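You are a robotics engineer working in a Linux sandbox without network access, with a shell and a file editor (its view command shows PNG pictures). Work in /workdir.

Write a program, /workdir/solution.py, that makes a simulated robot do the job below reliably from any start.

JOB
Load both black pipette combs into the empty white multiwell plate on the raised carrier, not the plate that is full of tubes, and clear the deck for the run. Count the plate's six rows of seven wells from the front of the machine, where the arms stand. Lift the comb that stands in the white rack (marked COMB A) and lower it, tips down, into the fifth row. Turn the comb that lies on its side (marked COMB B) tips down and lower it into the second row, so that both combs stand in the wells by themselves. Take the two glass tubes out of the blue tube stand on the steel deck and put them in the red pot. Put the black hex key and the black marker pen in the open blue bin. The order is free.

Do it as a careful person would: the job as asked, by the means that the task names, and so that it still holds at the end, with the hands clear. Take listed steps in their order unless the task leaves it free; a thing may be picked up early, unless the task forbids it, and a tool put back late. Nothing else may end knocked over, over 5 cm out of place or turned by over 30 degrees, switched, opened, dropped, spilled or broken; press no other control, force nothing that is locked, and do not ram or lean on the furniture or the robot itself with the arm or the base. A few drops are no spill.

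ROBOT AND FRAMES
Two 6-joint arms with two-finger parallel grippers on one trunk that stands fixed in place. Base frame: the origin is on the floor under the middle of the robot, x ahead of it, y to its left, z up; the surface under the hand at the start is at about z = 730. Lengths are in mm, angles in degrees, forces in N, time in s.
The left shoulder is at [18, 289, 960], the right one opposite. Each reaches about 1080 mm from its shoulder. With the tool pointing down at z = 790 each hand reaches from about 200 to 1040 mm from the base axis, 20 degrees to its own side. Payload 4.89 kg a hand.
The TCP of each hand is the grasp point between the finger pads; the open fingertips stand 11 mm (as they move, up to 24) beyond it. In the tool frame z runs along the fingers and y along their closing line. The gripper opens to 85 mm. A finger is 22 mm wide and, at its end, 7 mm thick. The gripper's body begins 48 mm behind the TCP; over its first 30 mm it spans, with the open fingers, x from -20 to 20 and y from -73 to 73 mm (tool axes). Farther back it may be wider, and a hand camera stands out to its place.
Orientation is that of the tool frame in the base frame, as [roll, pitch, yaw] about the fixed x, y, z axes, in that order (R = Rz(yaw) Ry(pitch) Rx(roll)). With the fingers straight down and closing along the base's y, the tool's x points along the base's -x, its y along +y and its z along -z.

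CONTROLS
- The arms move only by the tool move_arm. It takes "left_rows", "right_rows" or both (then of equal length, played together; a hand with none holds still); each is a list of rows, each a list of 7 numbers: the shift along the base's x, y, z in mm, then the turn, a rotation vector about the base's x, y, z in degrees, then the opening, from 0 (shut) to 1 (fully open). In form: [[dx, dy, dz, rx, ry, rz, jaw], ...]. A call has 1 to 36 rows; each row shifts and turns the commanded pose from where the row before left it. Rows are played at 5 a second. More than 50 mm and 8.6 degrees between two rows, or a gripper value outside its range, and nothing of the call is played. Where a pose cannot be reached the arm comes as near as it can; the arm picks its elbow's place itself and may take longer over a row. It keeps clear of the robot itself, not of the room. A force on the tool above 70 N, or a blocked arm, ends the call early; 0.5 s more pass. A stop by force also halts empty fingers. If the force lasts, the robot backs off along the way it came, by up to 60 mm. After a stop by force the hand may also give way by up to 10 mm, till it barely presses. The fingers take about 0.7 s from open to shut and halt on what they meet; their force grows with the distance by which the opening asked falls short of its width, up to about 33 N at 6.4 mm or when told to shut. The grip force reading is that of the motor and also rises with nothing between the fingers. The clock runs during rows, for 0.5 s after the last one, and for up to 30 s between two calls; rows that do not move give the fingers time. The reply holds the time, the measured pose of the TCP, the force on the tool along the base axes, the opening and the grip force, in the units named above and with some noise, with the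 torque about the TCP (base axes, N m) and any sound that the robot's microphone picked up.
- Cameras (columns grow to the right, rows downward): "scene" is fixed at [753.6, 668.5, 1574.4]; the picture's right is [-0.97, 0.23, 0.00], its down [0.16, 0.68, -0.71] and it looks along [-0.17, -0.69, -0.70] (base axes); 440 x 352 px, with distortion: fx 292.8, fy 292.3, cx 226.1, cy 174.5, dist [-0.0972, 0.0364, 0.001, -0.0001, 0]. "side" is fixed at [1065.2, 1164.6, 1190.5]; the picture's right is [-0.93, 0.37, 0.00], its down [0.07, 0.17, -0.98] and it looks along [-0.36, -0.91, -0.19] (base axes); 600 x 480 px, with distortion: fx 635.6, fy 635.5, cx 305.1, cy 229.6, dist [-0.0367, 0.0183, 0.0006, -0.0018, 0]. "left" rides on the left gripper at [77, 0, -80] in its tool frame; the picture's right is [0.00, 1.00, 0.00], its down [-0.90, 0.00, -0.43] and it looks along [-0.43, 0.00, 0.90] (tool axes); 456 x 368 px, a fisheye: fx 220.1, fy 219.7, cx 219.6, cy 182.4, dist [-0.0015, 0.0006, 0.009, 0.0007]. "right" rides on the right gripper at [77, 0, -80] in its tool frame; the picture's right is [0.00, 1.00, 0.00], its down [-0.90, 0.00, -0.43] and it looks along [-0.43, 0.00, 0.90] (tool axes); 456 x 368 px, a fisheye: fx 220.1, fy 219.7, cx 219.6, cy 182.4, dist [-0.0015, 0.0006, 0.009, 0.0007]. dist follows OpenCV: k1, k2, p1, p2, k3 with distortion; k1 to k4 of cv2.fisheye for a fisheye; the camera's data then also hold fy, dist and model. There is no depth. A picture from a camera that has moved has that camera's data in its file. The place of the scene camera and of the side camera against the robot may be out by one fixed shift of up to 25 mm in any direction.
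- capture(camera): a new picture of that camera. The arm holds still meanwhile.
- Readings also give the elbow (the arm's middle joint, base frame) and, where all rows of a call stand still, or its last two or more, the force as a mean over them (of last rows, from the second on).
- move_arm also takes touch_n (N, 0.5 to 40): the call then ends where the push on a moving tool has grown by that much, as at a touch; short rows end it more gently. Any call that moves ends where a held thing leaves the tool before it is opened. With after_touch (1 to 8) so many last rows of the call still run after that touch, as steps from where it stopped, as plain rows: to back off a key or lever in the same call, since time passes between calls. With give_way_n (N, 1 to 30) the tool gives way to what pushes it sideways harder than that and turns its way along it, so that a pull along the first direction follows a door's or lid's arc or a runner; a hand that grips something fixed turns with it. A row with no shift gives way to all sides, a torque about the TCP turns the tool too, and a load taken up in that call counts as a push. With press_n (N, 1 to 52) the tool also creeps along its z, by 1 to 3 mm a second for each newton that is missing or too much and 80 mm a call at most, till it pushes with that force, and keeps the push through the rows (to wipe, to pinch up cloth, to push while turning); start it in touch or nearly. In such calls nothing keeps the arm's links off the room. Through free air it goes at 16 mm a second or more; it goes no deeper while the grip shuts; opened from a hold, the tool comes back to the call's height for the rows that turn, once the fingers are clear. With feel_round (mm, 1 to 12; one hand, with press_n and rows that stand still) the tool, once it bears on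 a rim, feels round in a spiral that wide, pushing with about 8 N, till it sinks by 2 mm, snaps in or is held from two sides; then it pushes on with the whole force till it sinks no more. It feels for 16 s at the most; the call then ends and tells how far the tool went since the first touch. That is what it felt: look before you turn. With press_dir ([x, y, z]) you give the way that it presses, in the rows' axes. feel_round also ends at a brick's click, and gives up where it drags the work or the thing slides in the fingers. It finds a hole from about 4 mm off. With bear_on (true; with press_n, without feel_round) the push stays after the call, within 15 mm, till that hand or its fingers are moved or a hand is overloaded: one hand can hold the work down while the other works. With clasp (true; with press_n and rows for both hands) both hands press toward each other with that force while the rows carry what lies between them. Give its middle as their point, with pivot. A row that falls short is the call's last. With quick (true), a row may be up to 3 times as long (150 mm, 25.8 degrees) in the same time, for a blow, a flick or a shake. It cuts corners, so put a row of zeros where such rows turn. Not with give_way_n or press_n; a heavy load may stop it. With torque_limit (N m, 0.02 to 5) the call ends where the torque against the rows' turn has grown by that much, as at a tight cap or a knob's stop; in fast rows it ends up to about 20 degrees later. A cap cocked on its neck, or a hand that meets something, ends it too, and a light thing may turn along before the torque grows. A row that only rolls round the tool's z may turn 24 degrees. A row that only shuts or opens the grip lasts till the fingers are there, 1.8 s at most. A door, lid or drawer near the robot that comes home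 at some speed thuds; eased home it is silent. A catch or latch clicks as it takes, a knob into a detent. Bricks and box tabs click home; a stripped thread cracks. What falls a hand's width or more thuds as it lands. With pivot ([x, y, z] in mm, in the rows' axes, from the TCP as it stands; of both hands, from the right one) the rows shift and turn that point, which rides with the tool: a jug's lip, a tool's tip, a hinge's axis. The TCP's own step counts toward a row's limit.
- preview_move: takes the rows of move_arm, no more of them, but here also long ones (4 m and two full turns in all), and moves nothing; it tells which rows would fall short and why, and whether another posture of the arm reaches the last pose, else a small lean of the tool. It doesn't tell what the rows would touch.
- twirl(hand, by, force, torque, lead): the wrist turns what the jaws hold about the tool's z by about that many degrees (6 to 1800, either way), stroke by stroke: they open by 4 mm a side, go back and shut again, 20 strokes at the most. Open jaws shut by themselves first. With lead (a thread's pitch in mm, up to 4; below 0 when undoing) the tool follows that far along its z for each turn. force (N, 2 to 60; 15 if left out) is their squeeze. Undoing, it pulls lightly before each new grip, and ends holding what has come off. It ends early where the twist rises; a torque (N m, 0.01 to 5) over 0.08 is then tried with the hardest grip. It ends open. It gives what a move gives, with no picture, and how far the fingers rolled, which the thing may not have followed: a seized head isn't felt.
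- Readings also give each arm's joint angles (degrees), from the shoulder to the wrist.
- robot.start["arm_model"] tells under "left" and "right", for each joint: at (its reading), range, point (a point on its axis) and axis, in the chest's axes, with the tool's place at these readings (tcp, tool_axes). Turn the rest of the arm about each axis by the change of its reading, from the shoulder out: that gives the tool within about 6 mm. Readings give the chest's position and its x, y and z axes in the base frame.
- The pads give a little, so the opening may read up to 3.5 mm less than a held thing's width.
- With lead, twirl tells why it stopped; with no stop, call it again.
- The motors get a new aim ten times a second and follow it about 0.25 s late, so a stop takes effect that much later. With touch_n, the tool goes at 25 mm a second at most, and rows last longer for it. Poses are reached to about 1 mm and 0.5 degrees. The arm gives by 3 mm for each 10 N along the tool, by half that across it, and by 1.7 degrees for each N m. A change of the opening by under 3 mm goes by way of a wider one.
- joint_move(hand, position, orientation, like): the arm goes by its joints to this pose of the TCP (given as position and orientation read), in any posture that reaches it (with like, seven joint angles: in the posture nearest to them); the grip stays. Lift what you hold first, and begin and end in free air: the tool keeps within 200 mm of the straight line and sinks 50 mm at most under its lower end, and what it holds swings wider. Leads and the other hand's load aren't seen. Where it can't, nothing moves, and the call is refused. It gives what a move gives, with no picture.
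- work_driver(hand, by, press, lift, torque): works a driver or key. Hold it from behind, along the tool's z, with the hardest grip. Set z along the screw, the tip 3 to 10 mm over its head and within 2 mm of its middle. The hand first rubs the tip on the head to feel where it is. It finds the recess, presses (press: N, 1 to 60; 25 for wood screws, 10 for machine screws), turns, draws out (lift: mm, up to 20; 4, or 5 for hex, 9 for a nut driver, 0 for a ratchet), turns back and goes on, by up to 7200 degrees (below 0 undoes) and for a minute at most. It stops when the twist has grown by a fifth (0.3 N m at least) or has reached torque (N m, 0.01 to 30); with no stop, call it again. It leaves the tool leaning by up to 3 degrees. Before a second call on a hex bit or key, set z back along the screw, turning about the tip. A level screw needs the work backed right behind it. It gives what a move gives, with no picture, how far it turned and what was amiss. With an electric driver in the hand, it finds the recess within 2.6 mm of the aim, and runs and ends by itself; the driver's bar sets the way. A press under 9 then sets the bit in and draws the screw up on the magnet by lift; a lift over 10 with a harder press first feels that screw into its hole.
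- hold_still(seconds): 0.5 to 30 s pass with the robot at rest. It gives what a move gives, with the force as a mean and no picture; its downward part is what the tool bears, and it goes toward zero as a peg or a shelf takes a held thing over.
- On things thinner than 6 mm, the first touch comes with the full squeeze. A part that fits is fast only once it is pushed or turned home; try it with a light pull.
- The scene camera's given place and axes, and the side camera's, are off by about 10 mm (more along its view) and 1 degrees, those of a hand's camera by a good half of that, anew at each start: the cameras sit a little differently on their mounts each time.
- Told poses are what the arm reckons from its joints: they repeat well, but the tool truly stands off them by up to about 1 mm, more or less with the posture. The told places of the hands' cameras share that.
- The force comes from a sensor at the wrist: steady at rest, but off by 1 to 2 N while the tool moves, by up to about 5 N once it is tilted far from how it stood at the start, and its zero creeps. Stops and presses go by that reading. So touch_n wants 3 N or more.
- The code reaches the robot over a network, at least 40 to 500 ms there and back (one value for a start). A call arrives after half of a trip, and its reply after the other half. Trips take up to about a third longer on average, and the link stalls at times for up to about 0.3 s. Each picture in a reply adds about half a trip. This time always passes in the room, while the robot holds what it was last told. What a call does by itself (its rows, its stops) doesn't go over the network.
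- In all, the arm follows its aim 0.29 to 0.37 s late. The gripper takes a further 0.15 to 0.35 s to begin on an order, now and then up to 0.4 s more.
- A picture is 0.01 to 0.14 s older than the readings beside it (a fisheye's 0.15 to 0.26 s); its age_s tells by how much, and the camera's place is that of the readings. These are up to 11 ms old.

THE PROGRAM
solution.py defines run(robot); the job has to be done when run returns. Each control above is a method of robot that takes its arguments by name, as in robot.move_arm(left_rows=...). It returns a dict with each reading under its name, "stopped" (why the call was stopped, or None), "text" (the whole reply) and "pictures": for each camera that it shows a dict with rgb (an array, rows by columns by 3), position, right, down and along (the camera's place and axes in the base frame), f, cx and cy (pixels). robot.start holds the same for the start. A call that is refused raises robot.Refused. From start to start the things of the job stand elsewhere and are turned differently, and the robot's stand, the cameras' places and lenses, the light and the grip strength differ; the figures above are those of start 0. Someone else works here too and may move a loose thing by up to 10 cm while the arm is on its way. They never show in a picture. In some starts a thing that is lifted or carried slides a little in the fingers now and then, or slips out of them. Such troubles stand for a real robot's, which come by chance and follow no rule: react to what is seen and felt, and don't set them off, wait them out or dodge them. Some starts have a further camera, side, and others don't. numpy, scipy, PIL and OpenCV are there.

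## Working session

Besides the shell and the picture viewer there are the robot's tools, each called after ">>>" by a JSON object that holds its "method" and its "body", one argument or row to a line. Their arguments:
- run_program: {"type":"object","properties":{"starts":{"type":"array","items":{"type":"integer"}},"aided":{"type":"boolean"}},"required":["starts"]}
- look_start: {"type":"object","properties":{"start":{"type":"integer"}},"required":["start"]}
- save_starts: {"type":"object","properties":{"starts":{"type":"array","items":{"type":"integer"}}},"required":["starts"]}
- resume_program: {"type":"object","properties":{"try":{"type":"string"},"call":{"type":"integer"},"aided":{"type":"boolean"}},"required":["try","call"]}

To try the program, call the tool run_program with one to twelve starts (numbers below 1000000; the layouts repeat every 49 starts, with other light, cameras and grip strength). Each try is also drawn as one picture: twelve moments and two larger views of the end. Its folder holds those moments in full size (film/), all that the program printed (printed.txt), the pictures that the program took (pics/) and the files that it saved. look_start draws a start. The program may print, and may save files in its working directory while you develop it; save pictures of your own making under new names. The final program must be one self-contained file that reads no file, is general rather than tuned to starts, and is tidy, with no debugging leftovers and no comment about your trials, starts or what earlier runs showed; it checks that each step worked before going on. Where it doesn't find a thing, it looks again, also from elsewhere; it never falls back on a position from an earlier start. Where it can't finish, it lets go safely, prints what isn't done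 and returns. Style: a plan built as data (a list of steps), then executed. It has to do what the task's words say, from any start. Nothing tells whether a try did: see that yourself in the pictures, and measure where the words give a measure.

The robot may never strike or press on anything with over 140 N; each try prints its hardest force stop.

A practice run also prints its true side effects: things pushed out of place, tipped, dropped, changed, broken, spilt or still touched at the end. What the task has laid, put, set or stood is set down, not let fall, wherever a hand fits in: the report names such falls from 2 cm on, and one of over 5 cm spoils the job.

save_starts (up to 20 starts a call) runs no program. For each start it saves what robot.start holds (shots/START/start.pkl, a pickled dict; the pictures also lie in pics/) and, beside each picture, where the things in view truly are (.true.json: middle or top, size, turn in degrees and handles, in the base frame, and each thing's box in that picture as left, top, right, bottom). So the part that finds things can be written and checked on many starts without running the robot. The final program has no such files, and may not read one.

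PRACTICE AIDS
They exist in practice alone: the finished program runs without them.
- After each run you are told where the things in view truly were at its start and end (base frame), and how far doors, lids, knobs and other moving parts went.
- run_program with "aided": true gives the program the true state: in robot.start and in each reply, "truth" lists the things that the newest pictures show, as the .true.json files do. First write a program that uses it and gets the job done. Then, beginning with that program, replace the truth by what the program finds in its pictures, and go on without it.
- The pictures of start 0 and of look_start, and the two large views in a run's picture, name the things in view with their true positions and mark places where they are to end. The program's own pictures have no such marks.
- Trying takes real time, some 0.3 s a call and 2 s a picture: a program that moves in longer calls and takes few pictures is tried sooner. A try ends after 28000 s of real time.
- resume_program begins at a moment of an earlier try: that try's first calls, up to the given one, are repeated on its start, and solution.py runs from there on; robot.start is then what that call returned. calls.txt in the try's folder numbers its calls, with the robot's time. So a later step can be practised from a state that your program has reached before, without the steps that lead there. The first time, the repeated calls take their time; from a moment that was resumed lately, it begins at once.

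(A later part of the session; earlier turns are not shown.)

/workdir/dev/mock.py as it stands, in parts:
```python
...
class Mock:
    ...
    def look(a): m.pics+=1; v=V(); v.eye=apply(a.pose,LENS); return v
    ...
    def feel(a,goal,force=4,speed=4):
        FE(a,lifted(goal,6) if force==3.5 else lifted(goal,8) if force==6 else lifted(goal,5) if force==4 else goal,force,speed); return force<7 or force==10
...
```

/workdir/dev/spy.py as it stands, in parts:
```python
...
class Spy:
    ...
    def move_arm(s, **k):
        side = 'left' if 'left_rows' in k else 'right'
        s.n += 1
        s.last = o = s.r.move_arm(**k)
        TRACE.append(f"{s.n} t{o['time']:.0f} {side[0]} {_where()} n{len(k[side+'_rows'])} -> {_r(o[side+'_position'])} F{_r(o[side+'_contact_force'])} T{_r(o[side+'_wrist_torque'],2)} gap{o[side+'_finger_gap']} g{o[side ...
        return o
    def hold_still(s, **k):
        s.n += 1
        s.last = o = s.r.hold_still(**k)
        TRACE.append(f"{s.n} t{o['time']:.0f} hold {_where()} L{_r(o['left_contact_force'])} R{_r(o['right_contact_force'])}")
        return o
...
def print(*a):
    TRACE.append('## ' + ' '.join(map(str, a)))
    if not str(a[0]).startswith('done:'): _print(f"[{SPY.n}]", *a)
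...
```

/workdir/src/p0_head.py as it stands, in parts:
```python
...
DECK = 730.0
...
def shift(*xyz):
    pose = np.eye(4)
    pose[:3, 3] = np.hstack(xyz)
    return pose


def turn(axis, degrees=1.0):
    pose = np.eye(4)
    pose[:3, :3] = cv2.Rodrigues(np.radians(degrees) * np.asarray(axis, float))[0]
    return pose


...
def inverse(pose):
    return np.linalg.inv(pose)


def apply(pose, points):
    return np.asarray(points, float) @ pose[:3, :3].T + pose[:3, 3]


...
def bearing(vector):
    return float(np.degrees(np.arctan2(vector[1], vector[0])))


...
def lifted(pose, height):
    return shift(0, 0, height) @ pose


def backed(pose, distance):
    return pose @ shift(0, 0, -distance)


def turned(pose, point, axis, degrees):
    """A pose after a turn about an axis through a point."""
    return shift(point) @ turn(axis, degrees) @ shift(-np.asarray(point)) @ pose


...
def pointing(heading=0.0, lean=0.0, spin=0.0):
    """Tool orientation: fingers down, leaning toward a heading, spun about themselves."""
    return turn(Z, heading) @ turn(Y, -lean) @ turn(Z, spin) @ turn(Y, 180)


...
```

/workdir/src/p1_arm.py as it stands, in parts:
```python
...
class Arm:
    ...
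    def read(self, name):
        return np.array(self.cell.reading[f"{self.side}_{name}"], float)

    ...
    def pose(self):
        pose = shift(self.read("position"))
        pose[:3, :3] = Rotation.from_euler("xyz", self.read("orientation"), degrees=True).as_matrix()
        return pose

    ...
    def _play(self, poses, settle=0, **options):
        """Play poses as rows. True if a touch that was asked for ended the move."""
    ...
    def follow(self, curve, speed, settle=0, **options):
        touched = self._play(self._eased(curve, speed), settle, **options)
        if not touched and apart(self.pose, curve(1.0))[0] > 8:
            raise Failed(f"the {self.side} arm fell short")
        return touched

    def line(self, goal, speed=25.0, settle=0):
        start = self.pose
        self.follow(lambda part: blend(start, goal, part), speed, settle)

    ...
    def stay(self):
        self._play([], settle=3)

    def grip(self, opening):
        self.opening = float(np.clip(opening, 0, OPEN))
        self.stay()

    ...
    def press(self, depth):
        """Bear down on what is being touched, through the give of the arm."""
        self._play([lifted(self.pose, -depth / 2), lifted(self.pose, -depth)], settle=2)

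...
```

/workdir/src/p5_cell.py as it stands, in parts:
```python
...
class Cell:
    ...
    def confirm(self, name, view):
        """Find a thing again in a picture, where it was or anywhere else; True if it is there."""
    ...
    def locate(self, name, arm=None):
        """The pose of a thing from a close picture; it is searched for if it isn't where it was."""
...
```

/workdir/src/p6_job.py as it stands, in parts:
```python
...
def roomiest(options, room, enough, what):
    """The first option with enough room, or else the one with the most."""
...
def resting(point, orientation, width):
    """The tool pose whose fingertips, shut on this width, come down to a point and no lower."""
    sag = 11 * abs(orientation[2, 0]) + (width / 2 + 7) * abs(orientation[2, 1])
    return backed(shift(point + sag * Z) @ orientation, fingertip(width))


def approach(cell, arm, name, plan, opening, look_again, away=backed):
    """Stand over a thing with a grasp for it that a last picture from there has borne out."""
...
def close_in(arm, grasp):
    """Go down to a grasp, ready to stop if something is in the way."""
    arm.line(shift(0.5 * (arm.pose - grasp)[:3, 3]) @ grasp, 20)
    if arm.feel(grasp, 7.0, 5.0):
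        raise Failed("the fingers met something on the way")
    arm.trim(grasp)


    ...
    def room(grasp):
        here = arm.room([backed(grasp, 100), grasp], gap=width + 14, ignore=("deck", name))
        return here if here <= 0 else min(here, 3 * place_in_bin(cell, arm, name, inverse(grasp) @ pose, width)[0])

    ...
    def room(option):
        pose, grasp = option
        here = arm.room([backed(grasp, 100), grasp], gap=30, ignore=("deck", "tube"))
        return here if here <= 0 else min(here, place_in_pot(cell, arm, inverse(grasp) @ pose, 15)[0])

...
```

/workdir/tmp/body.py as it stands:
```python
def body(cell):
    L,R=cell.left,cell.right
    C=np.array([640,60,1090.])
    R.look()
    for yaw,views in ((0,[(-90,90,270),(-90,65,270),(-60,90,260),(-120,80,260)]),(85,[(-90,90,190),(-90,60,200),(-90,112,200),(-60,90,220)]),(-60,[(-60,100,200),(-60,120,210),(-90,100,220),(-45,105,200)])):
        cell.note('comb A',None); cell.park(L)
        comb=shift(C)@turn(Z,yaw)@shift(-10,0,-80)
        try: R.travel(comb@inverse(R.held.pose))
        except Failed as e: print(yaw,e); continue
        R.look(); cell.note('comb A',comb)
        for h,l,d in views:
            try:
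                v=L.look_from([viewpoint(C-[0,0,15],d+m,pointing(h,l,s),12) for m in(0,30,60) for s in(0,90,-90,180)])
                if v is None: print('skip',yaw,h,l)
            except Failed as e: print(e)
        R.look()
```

```bash
cd /workdir && cat > tmp/body_key2.py <<'E'
def body(cell):
    arm=cell.right; R=cell.robot
    def rep(): return 'z%.1f gap%.1f g%.0f Fz%.0f|'%(arm.pose[2,3],arm.gap,cell.reading['right_grasp_force'],cell.reading['right_contact_force'][2])
    def tk():
        arm.look(); T=[t for t in R.truth if t['name']=='hex key']
        return f"tilt{T[0]['tilt']} y{T[0]['yaw']} z{T[0]['centre'][2]}|" if T else 'unseen|'
    def plan(pose):
        o=[resting(np.r_[apply(pose,(41,15,0))[:2],DECK+0.8],pointing(bearing(pose[:3,0])+f,l),35.5) for l in(0,10,-10,18,-18) for f in(0,180)]
        return roomiest(o,lambda g:arm.room([backed(g,100),g],gap=46,ignore=('deck','key')),8,'key')
    cell.locate('key',arm)
    for back,ask in ((0,31),(0,0),(0.8,31),(0.8,0),(0,32.5),(1.5,31),(0,29),(0,31)):
        out=f'b{back} ask{ask}: '
        try:
            grasp=approach(cell,arm,'key',plan,44,lambda v: cell.confirm('key',v))
            close_in(arm,lifted(grasp,4)); arm.feel(lifted(grasp,-6),4.0,1.0); out+=rep()
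            z0=arm.pose.copy()
            if back: arm._play([lifted(z0,back)],2)
            arm.grip(ask); out+=rep()
            if arm.gap>30:
                arm.line(lifted(z0,100),20); out+=rep()+tk()
                for k in range(2):
                    arm.line(shift(-80,-60,140)@z0@turn(Z,50),28); arm.line(lifted(z0,100),28)
                out+=rep()+tk()
                arm.line(lifted(z0,20),20); arm.feel(lifted(z0,-3),3.5,1.5); out+=rep()
            arm.grip(44); arm.line(lifted(z0,100))
            cell.confirm('key',arm.look()); print(out)
        except Failed as t:
            print(out,t,rep()); arm.grip(44); arm.line(lifted(arm.pose,60)); cell.locate('key',arm)
E
python3 dev/resume.py 013_start4 32 tmp/body_key2.py
```

```text
call 89
```

>>> {"method": "resume_program", "body": {
  "try": "013_start4",
  "call": 89,
  "aided": true
}}

```text
start 4: the program ran to its end; ended at 455 s after 96 calls; force stops 0; side effects: none; picture: runs/019_start4/film.png
truly, at the start (base frame, mm): pipette comb middle [650.0, 340.0, 815.0], turned -90.0 degrees; left plate fifth row top [926.0, -183.0, 964.0], turned -90.0 degrees; pipette comb middle [915.0, 91.0, 751.0], turned -82.0 degrees; left plate second row top [836.0, -183.0, 964.0], turned -90.0 degrees; glass tube middle [650.0, -236.0, 788.0], turned -90.0 degrees; reject pot middle [410.0, -397.0, 773.0], turned -19.0 degrees; glass tube middle [650.0, -308.0, 788.0], turned -90.0 degrees; hex key middle [584.0, -115.0, 732.0], turned -92.0 degrees; parts bin middle [463.0, 163.0, 792.0], turned -2.0 degrees; marker pen middle [406.0, -114.0, 739.0], turned -65.0 degrees; glass tube middle [805.0, -350.0, 955.0], turned -90.0 degrees; glass tube middle [805.0, -378.0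, 955.0], turned -90.0 degrees; glass tube middle [805.0, -407.0, 955.0], turned -90.0 degrees; glass tube middle [805.0, -435.0, 955.0], turned -90.0 degrees; glass tube middle [836.0, -350.0, 955.0], turned -90.0 degrees; glass tube middle [836.0, -378.0, 955.0], turned -90.0 degrees
truly, at the end (base frame, mm): pipette comb middle [650.0, 340.0, 815.0], turned -90.0 degrees; left plate fifth row top [926.0, -183.0, 964.0], turned -90.0 degrees; pipette comb middle [915.0, 91.0, 751.0], turned -82.0 degrees; left plate second row top [836.0, -183.0, 964.0], turned -90.0 degrees; glass tube middle [387.0, -393.0, 778.0], turned -116.0 degrees; reject pot middle [410.0, -397.0, 773.0], turned -19.0 degrees; glass tube middle [433.0, -394.0, 778.0], turned -119.0 degrees; hex key middle [601.0, -120.0, 732.0], turned -169.0 degrees; parts bin middle [463.0, 163.0, 792.0], turned -2.0 degrees; marker pen middle [406.0, -114.0, 739.0], turned -65.0 degrees; blue tube stand middle [650.0, -310.0, 755.0], turned -90.0 degrees; lint-free wipe middle [675.0, 87.0, 731.0], its own corners [[602.0, 166.0, 731.0], [598.0, 19.0, 732.0], [745.0, 11.0, 731.0], [749.0, 158.0, 731.0]], 100% lying open; multiwell plate middle [881.0, -183.0, 989.0], turned -90.0 degrees; glass tube middle [805.0, -350.0, 955.0], turned -90.0 degrees; glass tube middle [836.0, -350.0, 955.0], turned -90.0 degrees; glass tube middle [805.0, -378.0, 955.0], turned -90.0 degrees
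truly, parts that move: lift column slides from 0 (shut) to 120 (open) mm: -0 at the start, -0 to -0 on the way, -0 at the end
[10] b0 ask31: z752.0 gap44.5 g0 Fz0|z753.1 gap35.5 g13 Fz3| stopped in row 4 (right hand): the held thing left the tool; the commanded pose is now the measured one z774.9 gap31.2 g0 Fz-1|
[21] b0 ask0: z751.9 gap44.5 g0 Fz1|z756.0 gap33.9 g37 Fz8| stopped in row 4 (right hand): the held thing left the tool; the commanded pose is now the measured one z765.5 gap0.0 g31 Fz0|
[33] b0.8 ask31: z751.9 gap44.0 g0 Fz-1|z753.0 gap35.5 g15 Fz0| stopped in row 4 (right hand): the held thing left the tool; the commanded pose is now the measured one z763.0 gap30.7 g0 Fz-1|
[46] b0.8 ask0: z752.0 gap44.0 g0 Fz0|z755.9 gap33.9 g37 Fz6| stopped in row 4 (right hand): the held thing left the tool; the commanded pose is now the measured one z766.9 gap0.0 g18 Fz-1|
[57] b0 ask32.5: z751.9 gap44.5 g0 Fz0|z753.2 gap35.5 g10 Fz2| stopped in row 4 (right hand): the held thing left the tool; the commanded pose is now the measured one z770.8 gap32.3 g0 Fz-0|
[69] b1.5 ask31: z752.0 gap44.8 g0 Fz1|z754.6 gap35.2 g13 Fz3| stopped in row 4 (right hand): the held thing left the tool; the commanded pose is now the measured one z767.4 gap30.7 g0 Fz-1|
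[81] b0 ask29: z752.1 gap44.0 g0 Fz0|z754.4 gap35.2 g20 Fz5| stopped in row 4 (right hand): the held thing left the tool; the commanded pose is now the measured one z774.6 gap28.8 g0 Fz-0|
[92] b0 ask31: z751.9 gap44.0 g0 Fz1|z753.6 gap35.5 g14 Fz4| stopped in row 4 (right hand): the held thing left the tool; the commanded pose is now the measured one z765.9 gap30.7 g0 Fz-1|
```

```bash
cd /workdir && cat > tmp/body_key3.py <<'E'
def body(cell):
    arm=cell.right; R=cell.robot
    def rep(): return 'z%.1f gap%.1f g%.0f Fz%.0f '%(arm.pose[2,3],arm.gap,cell.reading['right_grasp_force'],cell.reading['right_contact_force'][2])
    def tk():
        arm.look(); T=[t for t in R.truth if t['name']=='hex key']
        return f"t{T[0]['tilt']} z{T[0]['centre'][2]-730:.0f}|" if T else 'unseen|'
    def rows(rs,**k): cell.reading=R.move_arm(right_rows=[[float(v) for v in r] for r in rs],**k)
    def mkplan(roll):
        def plan(pose):
            o=[turn(pose[:3,0],-roll)@pointing(bearing(pose[:3,0])+f,0) for f in(0,180)]
            o=[resting(np.r_[apply(pose,(12,0,0))[:2],DECK+0.8],x,5.5) for x in o]
            return roomiest(o,lambda g:arm.room([backed(g,100),g],gap=20,ignore=('deck','key')),8,'key')
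        return plan
    cell.locate('key',arm)
    grasp=approach(cell,arm,'key',mkplan(0),14,lambda v: cell.confirm('key',v))
    close_in(arm,lifted(grasp,6)); arm.feel(lifted(grasp,-5),4.0,1.0); arm.press(1.5); z0=arm.pose.copy(); print('touch',rep())
    for h in (0,0.7,1.4,2.1,2.8,3.5):
        arm._play([lifted(z0,h)],3); arm.grip(4.2); out=f'h{h} '+rep(); arm.stay(); print(out,rep(),tk()); arm.grip(12)
    arm.line(lifted(z0,100)); cell.confirm('key',arm.look())
    for roll,ask in ((3,0),(-3,0),(6,0),(0,0),(3,3.3),(6,3.3)):
        out=f'r{roll} ask{ask}: '
        try:
            grasp=approach(cell,arm,'key',mkplan(roll),14,lambda v: cell.confirm('key',v))
            close_in(arm,lifted(grasp,6)); arm.feel(lifted(grasp,-5),4.0,1.0); z0=arm.pose.copy(); arm.press(2.0)
            arm.grip(ask); out+=rep()+tk()
            for k in range(3):
                cell.reading=R.hold_still(seconds=3); out+=f'{arm.gap} g{cell.reading["right_grasp_force"]:.0f} '+tk()
            if arm.gap>4.2:
                arm.line(lifted(z0,20),10); out+=' UP '+rep()+tk()
                for k in range(3):
                    cell.reading=R.hold_still(seconds=5); out+=f'{arm.gap} '+tk()
                arm.feel(lifted(z0,-3),3.5,1.5)
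            arm.grip(14); arm.line(lifted(z0,100)); print(out)
            if not cell.confirm('key',arm.look()): cell.locate('key',arm)
        except Failed as t:
            print(out,str(t)[:50],rep()); arm.grip(14); arm.line(lifted(arm.pose,60)); cell.locate('key',arm)
E
python3 dev/resume.py 013_start4 32 tmp/body_key3.py
```

```text
call 89
```

>>> {"method": "resume_program", "body": {
  "try": "013_start4",
  "call": 89,
  "aided": true
}}

```text
start 4: the program ran to its end; ended at 545 s after 161 calls; force stops 0; side effects: none; picture: runs/020_start4/film.png
truly, at the start (base frame, mm): pipette comb middle [650.0, 340.0, 815.0], turned -90.0 degrees; left plate fifth row top [926.0, -183.0, 964.0], turned -90.0 degrees; pipette comb middle [915.0, 91.0, 751.0], turned -82.0 degrees; left plate second row top [836.0, -183.0, 964.0], turned -90.0 degrees; glass tube middle [650.0, -236.0, 788.0], turned -90.0 degrees; reject pot middle [410.0, -397.0, 773.0], turned -19.0 degrees; glass tube middle [650.0, -308.0, 788.0], turned -90.0 degrees; hex key middle [584.0, -115.0, 732.0], turned -92.0 degrees; parts bin middle [463.0, 163.0, 792.0], turned -2.0 degrees; marker pen middle [406.0, -114.0, 739.0], turned -65.0 degrees; glass tube middle [805.0, -350.0, 955.0], turned -90.0 degrees; glass tube middle [805.0, -378.0, 955.0], turned -90.0 degrees; glass tube middle [805.0, -407.0, 955.0], turned -90.0 degrees; glass tube middle [805.0, -435.0, 955.0], turned -90.0 degrees; glass tube middle [836.0, -350.0, 955.0], turned -90.0 degrees; glass tube middle [836.0, -378.0, 955.0], turned -90.0 degrees
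truly, at the end (base frame, mm): pipette comb middle [650.0, 340.0, 815.0], turned -90.0 degrees; left plate fifth row top [926.0, -183.0, 964.0], turned -90.0 degrees; pipette comb middle [915.0, 91.0, 751.0], turned -82.0 degrees; left plate second row top [836.0, -183.0, 964.0], turned -90.0 degrees; glass tube middle [387.0, -393.0, 778.0], turned -116.0 degrees; reject pot middle [410.0, -397.0, 773.0], turned -19.0 degrees; glass tube middle [433.0, -394.0, 778.0], turned -119.0 degrees; hex key middle [603.0, -118.0, 732.0], turned -94.0 degrees; parts bin middle [463.0, 163.0, 792.0], turned -2.0 degrees; marker pen middle [406.0, -114.0, 739.0], turned -65.0 degrees; blue tube stand middle [650.0, -310.0, 755.0], turned -90.0 degrees; lint-free wipe middle [675.0, 87.0, 731.0], its own corners [[602.0, 166.0, 731.0], [598.0, 19.0, 732.0], [745.0, 11.0, 731.0], [749.0, 158.0, 731.0]], 100% lying open; multiwell plate middle [881.0, -183.0, 989.0], turned -90.0 degrees; glass tube middle [805.0, -350.0, 955.0], turned -90.0 degrees; glass tube middle [836.0, -350.0, 955.0], turned -90.0 degrees; glass tube middle [805.0, -378.0, 955.0], turned -90.0 degrees
truly, parts that move: lift column slides from 0 (shut) to 120 (open) mm: -0 at the start, -0 to -0 on the way, -0 at the end
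[8] touch z754.2 gap14.4 g1 Fz5 
[12] h0 z754.1 gap6.4 g36 Fz5  z754.1 gap6.4 g36 Fz6  t0 z3|
[17] h0.7 z754.3 gap6.4 g5 Fz3  z754.3 gap6.4 g5 Fz2  t0 z3|
[22] h1.4 z754.4 gap6.4 g7 Fz-0  z754.4 gap6.4 g8 Fz-1  t0 z2|
[27] h2.1 z756.5 gap4.5 g6 Fz0  z756.5 gap4.5 g6 Fz-0  t0 z3|
[32] h2.8 z756.5 gap4.5 g5 Fz-1  z756.5 gap4.5 g5 Fz-0  t1 z3|
[37] h3.5 z758.3 gap4.0 g0 Fz-0  z758.3 gap4.0 g0 Fz-0  t0 z2|
[65] r3 ask0: z755.1 gap5.6 g36 Fz5 t10 z5|5.6 g36 t10 z5|5.6 g36 t11 z5|5.6 g36 t11 z5| UP z772.0 gap5.6 g36 Fz-1 t15 z23|5.6 t15 z23|5.6 t16 z24|5.6 t16 z24|
[73] r-3 ask0:  stopped in row 3 (right hand): the held thing left z758.7 gap0.0 g29 Fz1 
[84] r6 ask0:  stopped in row 3 (right hand): the held thing left z758.6 gap0.0 g30 Fz1 
[113] r0 ask0: z754.2 gap6.4 g27 Fz5 t0 z3|6.4 g27 t0 z3|6.4 g27 t0 z3|6.4 g28 t0 z3| UP z772.9 gap6.4 g27 Fz-0 t0 z21|6.4 t0 z21|6.4 t0 z21|6.4 t0 z21|
[141] r3 ask3.3: z754.4 gap6.1 g8 Fz4 t0 z3|6.1 g8 t1 z3|6.1 g8 t1 z3|6.1 g8 t1 z3| UP z773.0 gap6.1 g8 Fz-1 t5 z22|6.1 t6 z22|6.1 t6 z22|6.1 t6 z22|
[157] r6 ask3.3: z754.9 gap6.1 g8 Fz4 t1 z3|6.1 g7 t1 z3|6.1 g8 t1 z3|6.1 g8 t1 z3| stopped in row 5 (right hand): the held thing left z762.1 gap3.5 g0 Fz-0
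```

```bash
cd /workdir && cat > tmp/body_key4.py <<'E'
def body(cell):
    arm=cell.right; R=cell.robot
    def rep(): return 'z%.1f gap%.1f g%.0f Fz%.0f '%(arm.pose[2,3],arm.gap,cell.reading['right_grasp_force'],cell.reading['right_contact_force'][2])
    def tk():
        arm.look(); T=[t for t in R.truth if t['name']=='hex key']
        if not T: return 'unseen|'
        h=apply(inverse(arm.pose),T[0]['handles'][0]); c=apply(inverse(arm.pose),T[0]['centre'])
        return f"t{T[0]['tilt']} H{h[0]:.1f},{24-h[2]:.1f} C{c[0]:.1f},{24-c[2]:.1f}|"
    def rocked(z0,key,th):
        s=np.sign(th); p=apply(z0,(0,0,24))+s*11*key[:3,0]
        return lambda part: lifted(turned(z0,p,key[:3,1],th*part),1.5*part)
    def mkplan(x,th):
        def plan(pose):
            o=[resting(np.r_[apply(pose,(x,0,0))[:2],DECK+0.8],pointing(bearing(pose[:3,0])+f,0),5.5) for f in(0,180)]
            return roomiest(o,lambda g:arm.room([backed(g,100),g,rocked(g,pose,th)(1)],gap=20,ignore=('deck','key')),8,'key')
        return plan
    cell.locate('key',arm)
    for x,th,ask in ((14,-25,4.2),(14,25,4.2),(22,25,4.2),(14,-35,4.2),(14,35,4.2),(14,-25,3.3),(14,25,3.3)):
        out=f'x{x} th{th} ask{ask}: '
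        try:
            grasp=approach(cell,arm,'key',mkplan(x,th),12,lambda v: cell.confirm('key',v)); key=cell.poses['key']
            close_in(arm,lifted(grasp,6)); arm.feel(lifted(grasp,-5),4.0,1.0); z0=arm.pose.copy(); arm.press(2.0)
            arm.grip(ask); out+=rep()+tk()
            arm.follow(rocked(z0,key,th),10,2); out+=' ROCK '+rep()+tk(); z1=arm.pose.copy()
            arm.line(lifted(z1,20),10); out+=' UP '+tk()
            arm.grip(0); out+=' HARD '+rep()+tk()
            for k in range(2):
                arm.line(shift(-60,-40,40)@z1,45); arm.line(lifted(z1,20),45)
            out+=' SHAKE '+rep()+tk()
            arm.feel(lifted(z1,-3),3.5,1.5)
            arm.grip(14); arm.line(lifted(z0,100)); print(out)
            if not cell.confirm('key',arm.look()): cell.locate('key',arm)
        except Failed as t:
            print(out,str(t)[:50],rep()); arm.grip(14); arm.line(lifted(arm.pose,60)); cell.locate('key',arm)
E
python3 dev/resume.py 013_start4 32 tmp/body_key4.py
```

```text
call 89
```

>>> {"method": "resume_program", "body": {
  "try": "013_start4",
  "call": 89,
  "aided": true
}}

```text
start 4: the program ran to its end; ended at 509 s after 143 calls; force stops 0; side effects: none; picture: runs/021_start4/film.png
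truly, at the start (base frame, mm): pipette comb middle [650.0, 340.0, 815.0], turned -90.0 degrees; left plate fifth row top [926.0, -183.0, 964.0], turned -90.0 degrees; pipette comb middle [915.0, 91.0, 751.0], turned -82.0 degrees; left plate second row top [836.0, -183.0, 964.0], turned -90.0 degrees; glass tube middle [650.0, -236.0, 788.0], turned -90.0 degrees; reject pot middle [410.0, -397.0, 773.0], turned -19.0 degrees; glass tube middle [650.0, -308.0, 788.0], turned -90.0 degrees; hex key middle [584.0, -115.0, 732.0], turned -92.0 degrees; parts bin middle [463.0, 163.0, 792.0], turned -2.0 degrees; marker pen middle [406.0, -114.0, 739.0], turned -65.0 degrees; glass tube middle [805.0, -350.0, 955.0], turned -90.0 degrees; glass tube middle [805.0, -378.0, 955.0], turned -90.0 degrees; glass tube middle [805.0, -407.0, 955.0], turned -90.0 degrees; glass tube middle [805.0, -435.0, 955.0], turned -90.0 degrees; glass tube middle [836.0, -350.0, 955.0], turned -90.0 degrees; glass tube middle [836.0, -378.0, 955.0], turned -90.0 degrees
truly, at the end (base frame, mm): pipette comb middle [650.0, 340.0, 815.0], turned -90.0 degrees; left plate fifth row top [926.0, -183.0, 964.0], turned -90.0 degrees; pipette comb middle [915.0, 91.0, 751.0], turned -82.0 degrees; left plate second row top [836.0, -183.0, 964.0], turned -90.0 degrees; glass tube middle [387.0, -393.0, 778.0], turned -116.0 degrees; reject pot middle [410.0, -397.0, 773.0], turned -19.0 degrees; glass tube middle [433.0, -394.0, 778.0], turned -119.0 degrees; hex key middle [585.0, -121.0, 732.0], turned -96.0 degrees; parts bin middle [463.0, 163.0, 792.0], turned -2.0 degrees; marker pen middle [406.0, -114.0, 739.0], turned -65.0 degrees; blue tube stand middle [650.0, -310.0, 755.0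], turned -90.0 degrees; lint-free wipe middle [675.0, 87.0, 731.0], its own corners [[602.0, 166.0, 731.0], [598.0, 19.0, 732.0], [745.0, 11.0, 731.0], [749.0, 158.0, 731.0]], 100% lying open; glass tube middle [805.0, -350.0, 955.0], turned -90.0 degrees; multiwell plate middle [881.0, -183.0, 989.0], turned -90.0 degrees; glass tube middle [805.0, -378.0, 955.0], turned -90.0 degrees; glass tube middle [836.0, -350.0, 955.0], turned -90.0 degrees
truly, parts that move: lift column slides from 0 (shut) to 120 (open) mm: -0 at the start, -0 to -0 on the way, -0 at the end
[13] x14 th-25 ask4.2: z754.1 gap6.4 g7 Fz5 t0 H22.7,1.9 C13.3,1.9| ROCK z757.5 gap6.1 g7 Fz2 t0 H22.6,6.3 C13.2,1.9| stopped in row 4 (right hand): the held thing left z763.7 gap4.0 g0 Fz-0 
[39] x14 th25 ask4.2: z754.2 gap6.4 g5 Fz4 t1 H23.8,1.8 C13.5,2.8| ROCK z756.6 gap5.6 g5 Fz3 t27 H21.1,-10.7 C15.1,-1.1| UP t27 H21.3,-11.3 C14.9,-0.4| HARD z776.1 gap5.6 g5 Fz0 t27 H21.2,-11.2 C14.8,-0.4| SHAKE z776.2 gap5.6 g4 Fz1 t27 H21.5,-10.5 C14.6,-0.5|
[63] x22 th25 ask4.2: z754.2 gap6.4 g6 Fz5 t1 H29.6,1.8 C19.6,2.7| ROCK z756.6 gap5.6 g6 Fz3 t28 H27.0,-10.2 C20.3,-0.4| UP t28 H27.3,-10.0 C20.6,-0.2| HARD z776.2 gap5.6 g5 Fz0 t28 H27.3,-9.9 C20.7,-0.1| SHAKE z776.2 gap5.6 g6 Fz0 t28 H27.3,-10.9 C20.6,-1.2|
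[75] x14 th-35 ask4.2: z754.1 gap6.4 g8 Fz4 t0 H23.3,1.9 C13.5,2.9| ROCK z757.7 gap5.1 g6 Fz4 t1 H21.7,7.8 C12.9,3.0| stopped in row 5 (right hand): the held thing left z764.8 gap3.5 g0 Fz-1 
[103] x14 th35 ask4.2: z754.3 gap6.4 g9 Fz5 t0 H22.2,1.7 C12.4,2.7| ROCK z756.1 gap5.6 g9 Fz4 t28 H17.2,-14.9 C13.0,-3.4| UP t28 H17.3,-15.0 C13.0,-3.5| HARD z776.2 gap5.6 g9 Fz1 t28 H17.2,-14.9 C13.0,-3.5| SHAKE z775.7 gap5.6 g8 Fz1 t28 H17.2,-14.6 C13.9,-3.6|
[115] x14 th-25 ask3.3: z754.3 gap6.4 g14 Fz5 t0 H22.4,1.7 C13.4,2.7| ROCK z758.8 gap4.0 g12 Fz6 t1 H21.9,4.7 C13.5,1.8| stopped in row 4 (right hand): the held thing left z763.1 gap1.9 g0 Fz-0 
[142] x14 th25 ask3.3: z754.2 gap6.4 g15 Fz4 t0 H22.1,1.8 C13.4,2.8| ROCK z756.5 gap5.6 g14 Fz3 t27 H19.8,-11.2 C13.8,-0.5| UP t27 H19.5,-11.1 C13.5,-0.3| HARD z776.1 gap5.6 g14 Fz1 t27 H19.6,-10.7 C13.6,0.0| SHAKE z776.1 gap5.6 g15 Fz1 t27 H19.5,-10.5 C14.5,-0.3|
```

```bash
cd /workdir && python3 - <<'E'
s=open('tmp/body_key4.py').read()
s=s[:s.index("    def rocked")]+'''    def rocked(z0,key,th,ro):
        p=apply(z0,(0,0,24))+11*key[:3,0]+10*key[:3,1]; ax=th*key[:3,1]-ro*key[:3,0]
        return lambda part: turned(z0,p,ax,part)
    def mkplan(x,th,ro):
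        def plan(pose):
            o=[resting(np.r_[apply(pose,(x,0,0))[:2],DECK+0.8],pointing(bearing(pose[:3,0])+f,0),5.5) for f in(0,180)]
            return roomiest(o,lambda g:arm.room([backed(g,100),g,rocked(g,pose,th,ro)(1)],gap=20,ignore=('deck','key')),8,'key')
        return plan
    cell.locate('key',arm)
    for x,th,ro,ask,back in ((14,8,0,4.2,0),(14,15,0,4.2,0),(14,15,0,4.2,1),(14,15,0,0,1),(14,0,15,4.2,0),(14,0,25,4.2,0),(14,12,12,4.2,0),(14,12,12,4.2,1),(14,0,15,0,0),(22,12,0,3.3,1)):
        out=f'x{x} th{th} ro{ro} ask{ask}: '
        try:
            grasp=approach(cell,arm,'key',mkplan(x,th,ro),12,lambda v: cell.confirm('key',v)); key=cell.poses['key']
            close_in(arm,lifted(grasp,6)); arm.feel(lifted(grasp,-5),4.0,1.0); z0=arm.pose.copy(); arm.press(2.0)
            arm.grip(ask); out+=rep(); c=rocked(z0,key,th,ro)
            arm.follow(c,10,2); out+=' ROCK '+rep()+tk()
            if back: arm.follow(lambda p:c(1-p),10,2); out+=' BACK '+rep()+tk()
            z1=arm.pose.copy()
            arm.line(lifted(z1,20),10)
            arm.line(shift(-60,-40,40)@z1,45); arm.line(lifted(z1,20),45)
            out+=' SHAKE '+f'{arm.gap} '+tk()
            arm.feel(lifted(z1,-3),3.5,1.5)
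            arm.grip(14); arm.line(lifted(z0,100)); print(out)
            if not cell.confirm('key',arm.look()): cell.locate('key',arm)
        except Failed as t:
            print(out,'LOST',rep()); arm.grip(14); arm.line(lifted(arm.pose,60)); cell.locate('key',arm)
'''
s=s.replace(''' C{c[0]:.1f},{24-c[2]:.1f}''','')
open('tmp/body_key5.py','w').write(s)
E
python3 dev/resume.py 013_start4 32 tmp/body_key5.py
```

```text
call 89
```

>>> {"method": "resume_program", "body": {
  "try": "013_start4",
  "call": 89,
  "aided": true
}}

```text
start 4: the program ran to its end; ended at 541 s after 171 calls; force stops 0; side effects: none; picture: runs/022_start4/film.png
truly, at the start (base frame, mm): pipette comb middle [650.0, 340.0, 815.0], turned -90.0 degrees; left plate fifth row top [926.0, -183.0, 964.0], turned -90.0 degrees; pipette comb middle [915.0, 91.0, 751.0], turned -82.0 degrees; left plate second row top [836.0, -183.0, 964.0], turned -90.0 degrees; glass tube middle [650.0, -236.0, 788.0], turned -90.0 degrees; reject pot middle [410.0, -397.0, 773.0], turned -19.0 degrees; glass tube middle [650.0, -308.0, 788.0], turned -90.0 degrees; hex key middle [584.0, -115.0, 732.0], turned -92.0 degrees; parts bin middle [463.0, 163.0, 792.0], turned -2.0 degrees; marker pen middle [406.0, -114.0, 739.0], turned -65.0 degrees; glass tube middle [805.0, -350.0, 955.0], turned -90.0 degrees; glass tube middle [805.0, -378.0, 955.0], turned -90.0 degrees; glass tube middle [805.0, -407.0, 955.0], turned -90.0 degrees; glass tube middle [805.0, -435.0, 955.0], turned -90.0 degrees; glass tube middle [836.0, -350.0, 955.0], turned -90.0 degrees; glass tube middle [836.0, -378.0, 955.0], turned -90.0 degrees
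truly, at the end (base frame, mm): pipette comb middle [650.0, 340.0, 815.0], turned -90.0 degrees; left plate fifth row top [926.0, -183.0, 964.0], turned -90.0 degrees; pipette comb middle [915.0, 91.0, 751.0], turned -82.0 degrees; left plate second row top [836.0, -183.0, 964.0], turned -90.0 degrees; glass tube middle [387.0, -393.0, 778.0], turned -116.0 degrees; reject pot middle [410.0, -397.0, 773.0], turned -19.0 degrees; glass tube middle [433.0, -394.0, 778.0], turned -119.0 degrees; hex key middle [588.0, -115.0, 732.0], turned -94.0 degrees; parts bin middle [463.0, 163.0, 792.0], turned -2.0 degrees; marker pen middle [406.0, -114.0, 739.0], turned -65.0 degrees; blue tube stand middle [650.0, -310.0, 755.0], turned -90.0 degrees; lint-free wipe middle [675.0, 87.0, 731.0], its own corners [[602.0, 166.0, 731.0], [598.0, 19.0, 732.0], [745.0, 11.0, 731.0], [749.0, 158.0, 731.0]], 100% lying open; glass tube middle [805.0, -350.0, 955.0], turned -90.0 degrees; multiwell plate middle [881.0, -183.0, 989.0], turned -90.0 degrees; glass tube middle [805.0, -378.0, 955.0], turned -90.0 degrees; glass tube middle [836.0, -350.0, 955.0], turned -90.0 degrees
truly, parts that move: lift column slides from 0 (shut) to 120 (open) mm: -0 at the start, -0 to -0 on the way, -0 at the end
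[19] x14 th8 ro0 ask4.2: z754.3 gap6.4 g7 Fz5  ROCK z755.7 gap6.1 g7 Fz4 t11 H22.6,-2.1| SHAKE 6.1 t18 H22.5,-2.9|
[36] x14 th15 ro0 ask4.2: z754.2 gap6.4 g7 Fz5  ROCK z756.4 gap6.1 g7 Fz6 t19 H22.3,-6.2| SHAKE 6.1 t19 H21.5,-6.5|
[55] x14 th15 ro0 ask4.2: z754.0 gap6.4 g5 Fz5  ROCK z756.2 gap5.6 g5 Fz5 t22 H21.4,-5.5| BACK z754.2 gap5.6 g5 Fz5 t27 H22.3,2.8| SHAKE 5.6 t27 H22.7,2.4|
[74] x14 th15 ro0 ask0: z754.1 gap6.4 g36 Fz4  ROCK z756.8 gap5.6 g36 Fz6 t27 H22.1,-6.8| BACK z755.0 gap5.6 g36 Fz8 t28 H23.2,1.8| SHAKE 5.6 t28 H22.9,1.7|
[93] x14 th0 ro15 ask4.2: z754.5 gap6.4 g8 Fz5  ROCK z755.3 gap6.1 g8 Fz2 t2 H22.4,1.9| SHAKE 6.1 t2 H22.8,2.1|
[94] x14 th0 ro25 ask4.2:  LOST z854.1 gap14.1 g0 Fz-1 
[114] x14 th12 ro12 ask4.2: z754.3 gap6.4 g6 Fz5  ROCK z756.8 gap5.6 g6 Fz3 t15 H23.0,-1.7| SHAKE 5.6 t15 H22.7,-1.7|
[134] x14 th12 ro12 ask4.2: z754.1 gap6.4 g8 Fz5  ROCK z756.8 gap5.6 g7 Fz3 t11 H22.3,-2.8| BACK z755.5 gap5.6 g7 Fz5 t26 H23.4,1.4| SHAKE 5.6 t27 H22.7,1.5|
[151] x14 th0 ro15 ask0: z754.4 gap6.4 g36 Fz5  ROCK z755.2 gap5.6 g36 Fz2 t3 H22.6,0.9| SHAKE 5.6 t4 H22.2,1.7|
[170] x22 th12 ro0 ask3.3: z754.3 gap6.4 g14 Fz5  ROCK z756.3 gap5.6 g14 Fz6 t25 H28.7,-4.9| BACK z754.9 gap5.6 g14 Fz7 t28 H29.2,1.9| SHAKE 5.6 t28 H29.7,1.9|
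```

```bash
cd /workdir && python3 - <<'E'
s=open('tmp/body_key5.py').read()
s=s[:s.index("    def rocked")]+'''    def ori(key,lam,f,leg):
        along=key[:3,0] if leg==0 else -key[:3,1]
        return turn(np.cross(Z,along),lam)@pointing(bearing(along)+f,0)
    def rocked(z0,key,lam,th,leg):
        along=key[:3,0] if leg==0 else -key[:3,1]
        def c(part):
            T=turned(z0,apply(z0,(0,0,24)),np.cross(Z,along),th*part)
            return lifted(T,11*(abs(T[2,0])-abs(z0[2,0])))
        return c
    def mkplan(x,lam,th,leg):
        def plan(pose):
            o=[resting(np.r_[apply(pose,(x,0,0) if leg==0 else (44.6,x,0))[:2],DECK+0.8],ori(pose,lam,f,leg),5.5) for f in(0,180)]
            return roomiest(o,lambda g:arm.room([backed(g,100),g,rocked(g,pose,lam,th,leg)(1)],gap=20,ignore=('deck','key')),8,'key')
        return plan
    cell.locate('key',arm)
    for x,lam,th,leg in ((14,-10,15,0),(14,10,15,0),(14,-20,15,0),(14,20,15,0),(14,-30,15,0),(-15,0,15,0),(-34,0,15,0),(22,0,15,1),(14,-10,25,0),(14,10,-10,0)):
        out=f'x{x} lam{lam} th{th} leg{leg}: '
        try:
            grasp=approach(cell,arm,'key',mkplan(x,lam,th,leg),12,lambda v: cell.confirm('key',v)); key=cell.poses['key']
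            close_in(arm,lifted(grasp,6)); arm.feel(lifted(grasp,-5),4.0,1.0); z0=arm.pose.copy(); arm.press(2.5)
            arm.grip(3.6); out+=rep(); c=rocked(z0,key,lam,th,leg)
            arm.follow(lambda p:lifted(c(p),-.5),10,2); out+=' ROCK '+rep()+tk()
            arm.follow(lambda p:lifted(c(1-p),-.5),10,2); out+=' BACK '+rep()+tk()
            z1=arm.pose.copy()
            arm.line(lifted(z1,20),10)
            arm.line(shift(-60,-40,40)@z1,45); arm.line(lifted(z1,20),45)
            out+=' SHAKE '+f'{arm.gap} '+tk()
            arm.feel(lifted(z1,-3),3.5,1.5)
            arm.grip(14); arm.line(lifted(z0,100)); print(out)
            if not cell.confirm('key',arm.look()): cell.locate('key',arm)
        except Failed as t:
            print(out,'LOST',str(t)[:20],rep()); arm.grip(14); arm.line(lifted(arm.pose,60)); cell.locate('key',arm)
'''
open('tmp/body_key6.py','w').write(s)
E
python3 dev/resume.py 013_start4 32 tmp/body_key6.py
```

```text
call 89
```

>>> {"method": "resume_program", "body": {
  "try": "013_start4",
  "call": 89,
  "aided": true
}}

```text
start 4: the program ran to its end; ended at 601 s after 193 calls; force stops 0; side effects: none; picture: runs/023_start4/film.png
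truly, at the start (base frame, mm): pipette comb middle [650.0, 340.0, 815.0], turned -90.0 degrees; left plate fifth row top [926.0, -183.0, 964.0], turned -90.0 degrees; pipette comb middle [915.0, 91.0, 751.0], turned -82.0 degrees; left plate second row top [836.0, -183.0, 964.0], turned -90.0 degrees; glass tube middle [650.0, -236.0, 788.0], turned -90.0 degrees; reject pot middle [410.0, -397.0, 773.0], turned -19.0 degrees; glass tube middle [650.0, -308.0, 788.0], turned -90.0 degrees; hex key middle [584.0, -115.0, 732.0], turned -92.0 degrees; parts bin middle [463.0, 163.0, 792.0], turned -2.0 degrees; marker pen middle [406.0, -114.0, 739.0], turned -65.0 degrees; glass tube middle [805.0, -350.0, 955.0], turned -90.0 degrees; glass tube middle [805.0, -378.0, 955.0], turned -90.0 degrees; glass tube middle [805.0, -407.0, 955.0], turned -90.0 degrees; glass tube middle [805.0, -435.0, 955.0], turned -90.0 degrees; glass tube middle [836.0, -350.0, 955.0], turned -90.0 degrees; glass tube middle [836.0, -378.0, 955.0], turned -90.0 degrees
truly, at the end (base frame, mm): pipette comb middle [650.0, 340.0, 815.0], turned -90.0 degrees; left plate fifth row top [926.0, -183.0, 964.0], turned -90.0 degrees; pipette comb middle [915.0, 91.0, 751.0], turned -82.0 degrees; left plate second row top [836.0, -183.0, 964.0], turned -90.0 degrees; glass tube middle [387.0, -393.0, 778.0], turned -116.0 degrees; reject pot middle [410.0, -397.0, 773.0], turned -19.0 degrees; glass tube middle [433.0, -394.0, 778.0], turned -119.0 degrees; hex key middle [586.0, -113.0, 732.0], turned -93.0 degrees; parts bin middle [463.0, 163.0, 792.0], turned -2.0 degrees; marker pen middle [406.0, -114.0, 739.0], turned -65.0 degrees; blue tube stand middle [650.0, -310.0, 755.0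], turned -90.0 degrees; lint-free wipe middle [675.0, 87.0, 731.0], its own corners [[602.0, 166.0, 731.0], [598.0, 19.0, 732.0], [745.0, 11.0, 731.0], [749.0, 158.0, 731.0]], 100% lying open; glass tube middle [805.0, -350.0, 955.0], turned -90.0 degrees; multiwell plate middle [881.0, -183.0, 989.0], turned -90.0 degrees; glass tube middle [805.0, -378.0, 955.0], turned -90.0 degrees; glass tube middle [836.0, -350.0, 955.0], turned -90.0 degrees
truly, parts that move: lift column slides from 0 (shut) to 120 (open) mm: -0 at the start, -0 to -0 on the way, -0 at the end
[14] x14 lam-10 th15 leg0: z755.8 gap6.1 g12 Fz5  ROCK z756.0 gap5.6 g11 Fz9 t1 H20.5,-1.9| BACK z756.7 gap5.6 g10 Fz12 t1 H20.9,2.5| LOST stopped in row 5 (ri z763.4 gap2.9 g0 Fz-1 
[36] x14 lam10 th15 leg0: z755.8 gap6.4 g11 Fz5  ROCK z756.5 gap6.4 g12 Fz8 t1 H20.4,-11.5| BACK z755.6 gap6.4 g12 Fz7 t4 H22.4,-3.0| SHAKE 6.1 t16 H22.8,-4.2|
[56] x14 lam-20 th15 leg0: z756.4 gap6.1 g11 Fz4  ROCK z755.2 gap6.1 g11 Fz7 t0 H21.9,2.5| BACK z756.5 gap6.1 g11 Fz7 t0 H21.1,6.7| SHAKE 6.1 t0 H20.9,6.3|
[75] x14 lam20 th15 leg0: z756.4 gap6.4 g13 Fz6  ROCK z756.0 gap6.4 g13 Fz9 t0 H17.0,-16.3| BACK z756.3 gap6.4 g13 Fz7 t0 H20.4,-9.3| SHAKE 6.4 t0 H21.1,-9.2|
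[95] x14 lam-30 th15 leg0: z756.4 gap6.1 g13 Fz4  ROCK z756.0 gap6.1 g13 Fz7 t0 H21.0,4.8| BACK z756.4 gap6.1 g13 Fz7 t1 H19.8,8.4| SHAKE 6.1 t1 H19.6,7.5|
[114] x-15 lam0 th15 leg0: z754.2 gap6.1 g14 Fz5  ROCK z755.9 gap5.6 g14 Fz8 t23 H-8.1,2.5| BACK z754.0 gap5.1 g13 Fz6 t28 H-8.2,3.0| SHAKE 5.1 t28 H-8.1,2.3|
[134] x-34 lam0 th15 leg0: z754.3 gap6.1 g10 Fz4  ROCK z756.0 gap5.1 g8 Fz7 t23 H-24.8,6.9| BACK z754.0 gap5.1 g9 Fz5 t28 H-25.0,3.1| SHAKE 5.1 t28 H-25.8,3.1|
[156] x22 lam0 th15 leg1: z754.3 gap6.1 g7 Fz5  ROCK z756.4 gap5.6 g8 Fz8 t10 H-21.9,8.0| BACK z754.2 gap5.6 g7 Fz6 t5 H-22.2,8.3| SHAKE 5.6 t5 H-22.1,8.0|
[170] x14 lam-10 th25 leg0: z755.7 gap6.1 g16 Fz5  ROCK z758.1 gap5.1 g14 Fz10 t1 H17.9,-7.9| BACK z757.3 gap4.8 g14 Fz17 t1 H19.5,1.7| LOST stopped in row 5 (ri z763.4 gap2.9 g0 Fz0 
[192] x14 lam10 th-10 leg0: z755.6 gap6.4 g11 Fz6  ROCK z754.2 gap6.4 g11 Fz7 t1 H22.7,1.7| BACK z755.7 gap6.4 g11 Fz8 t0 H22.4,-3.8| SHAKE 6.4 t1 H22.4,-3.6|
```

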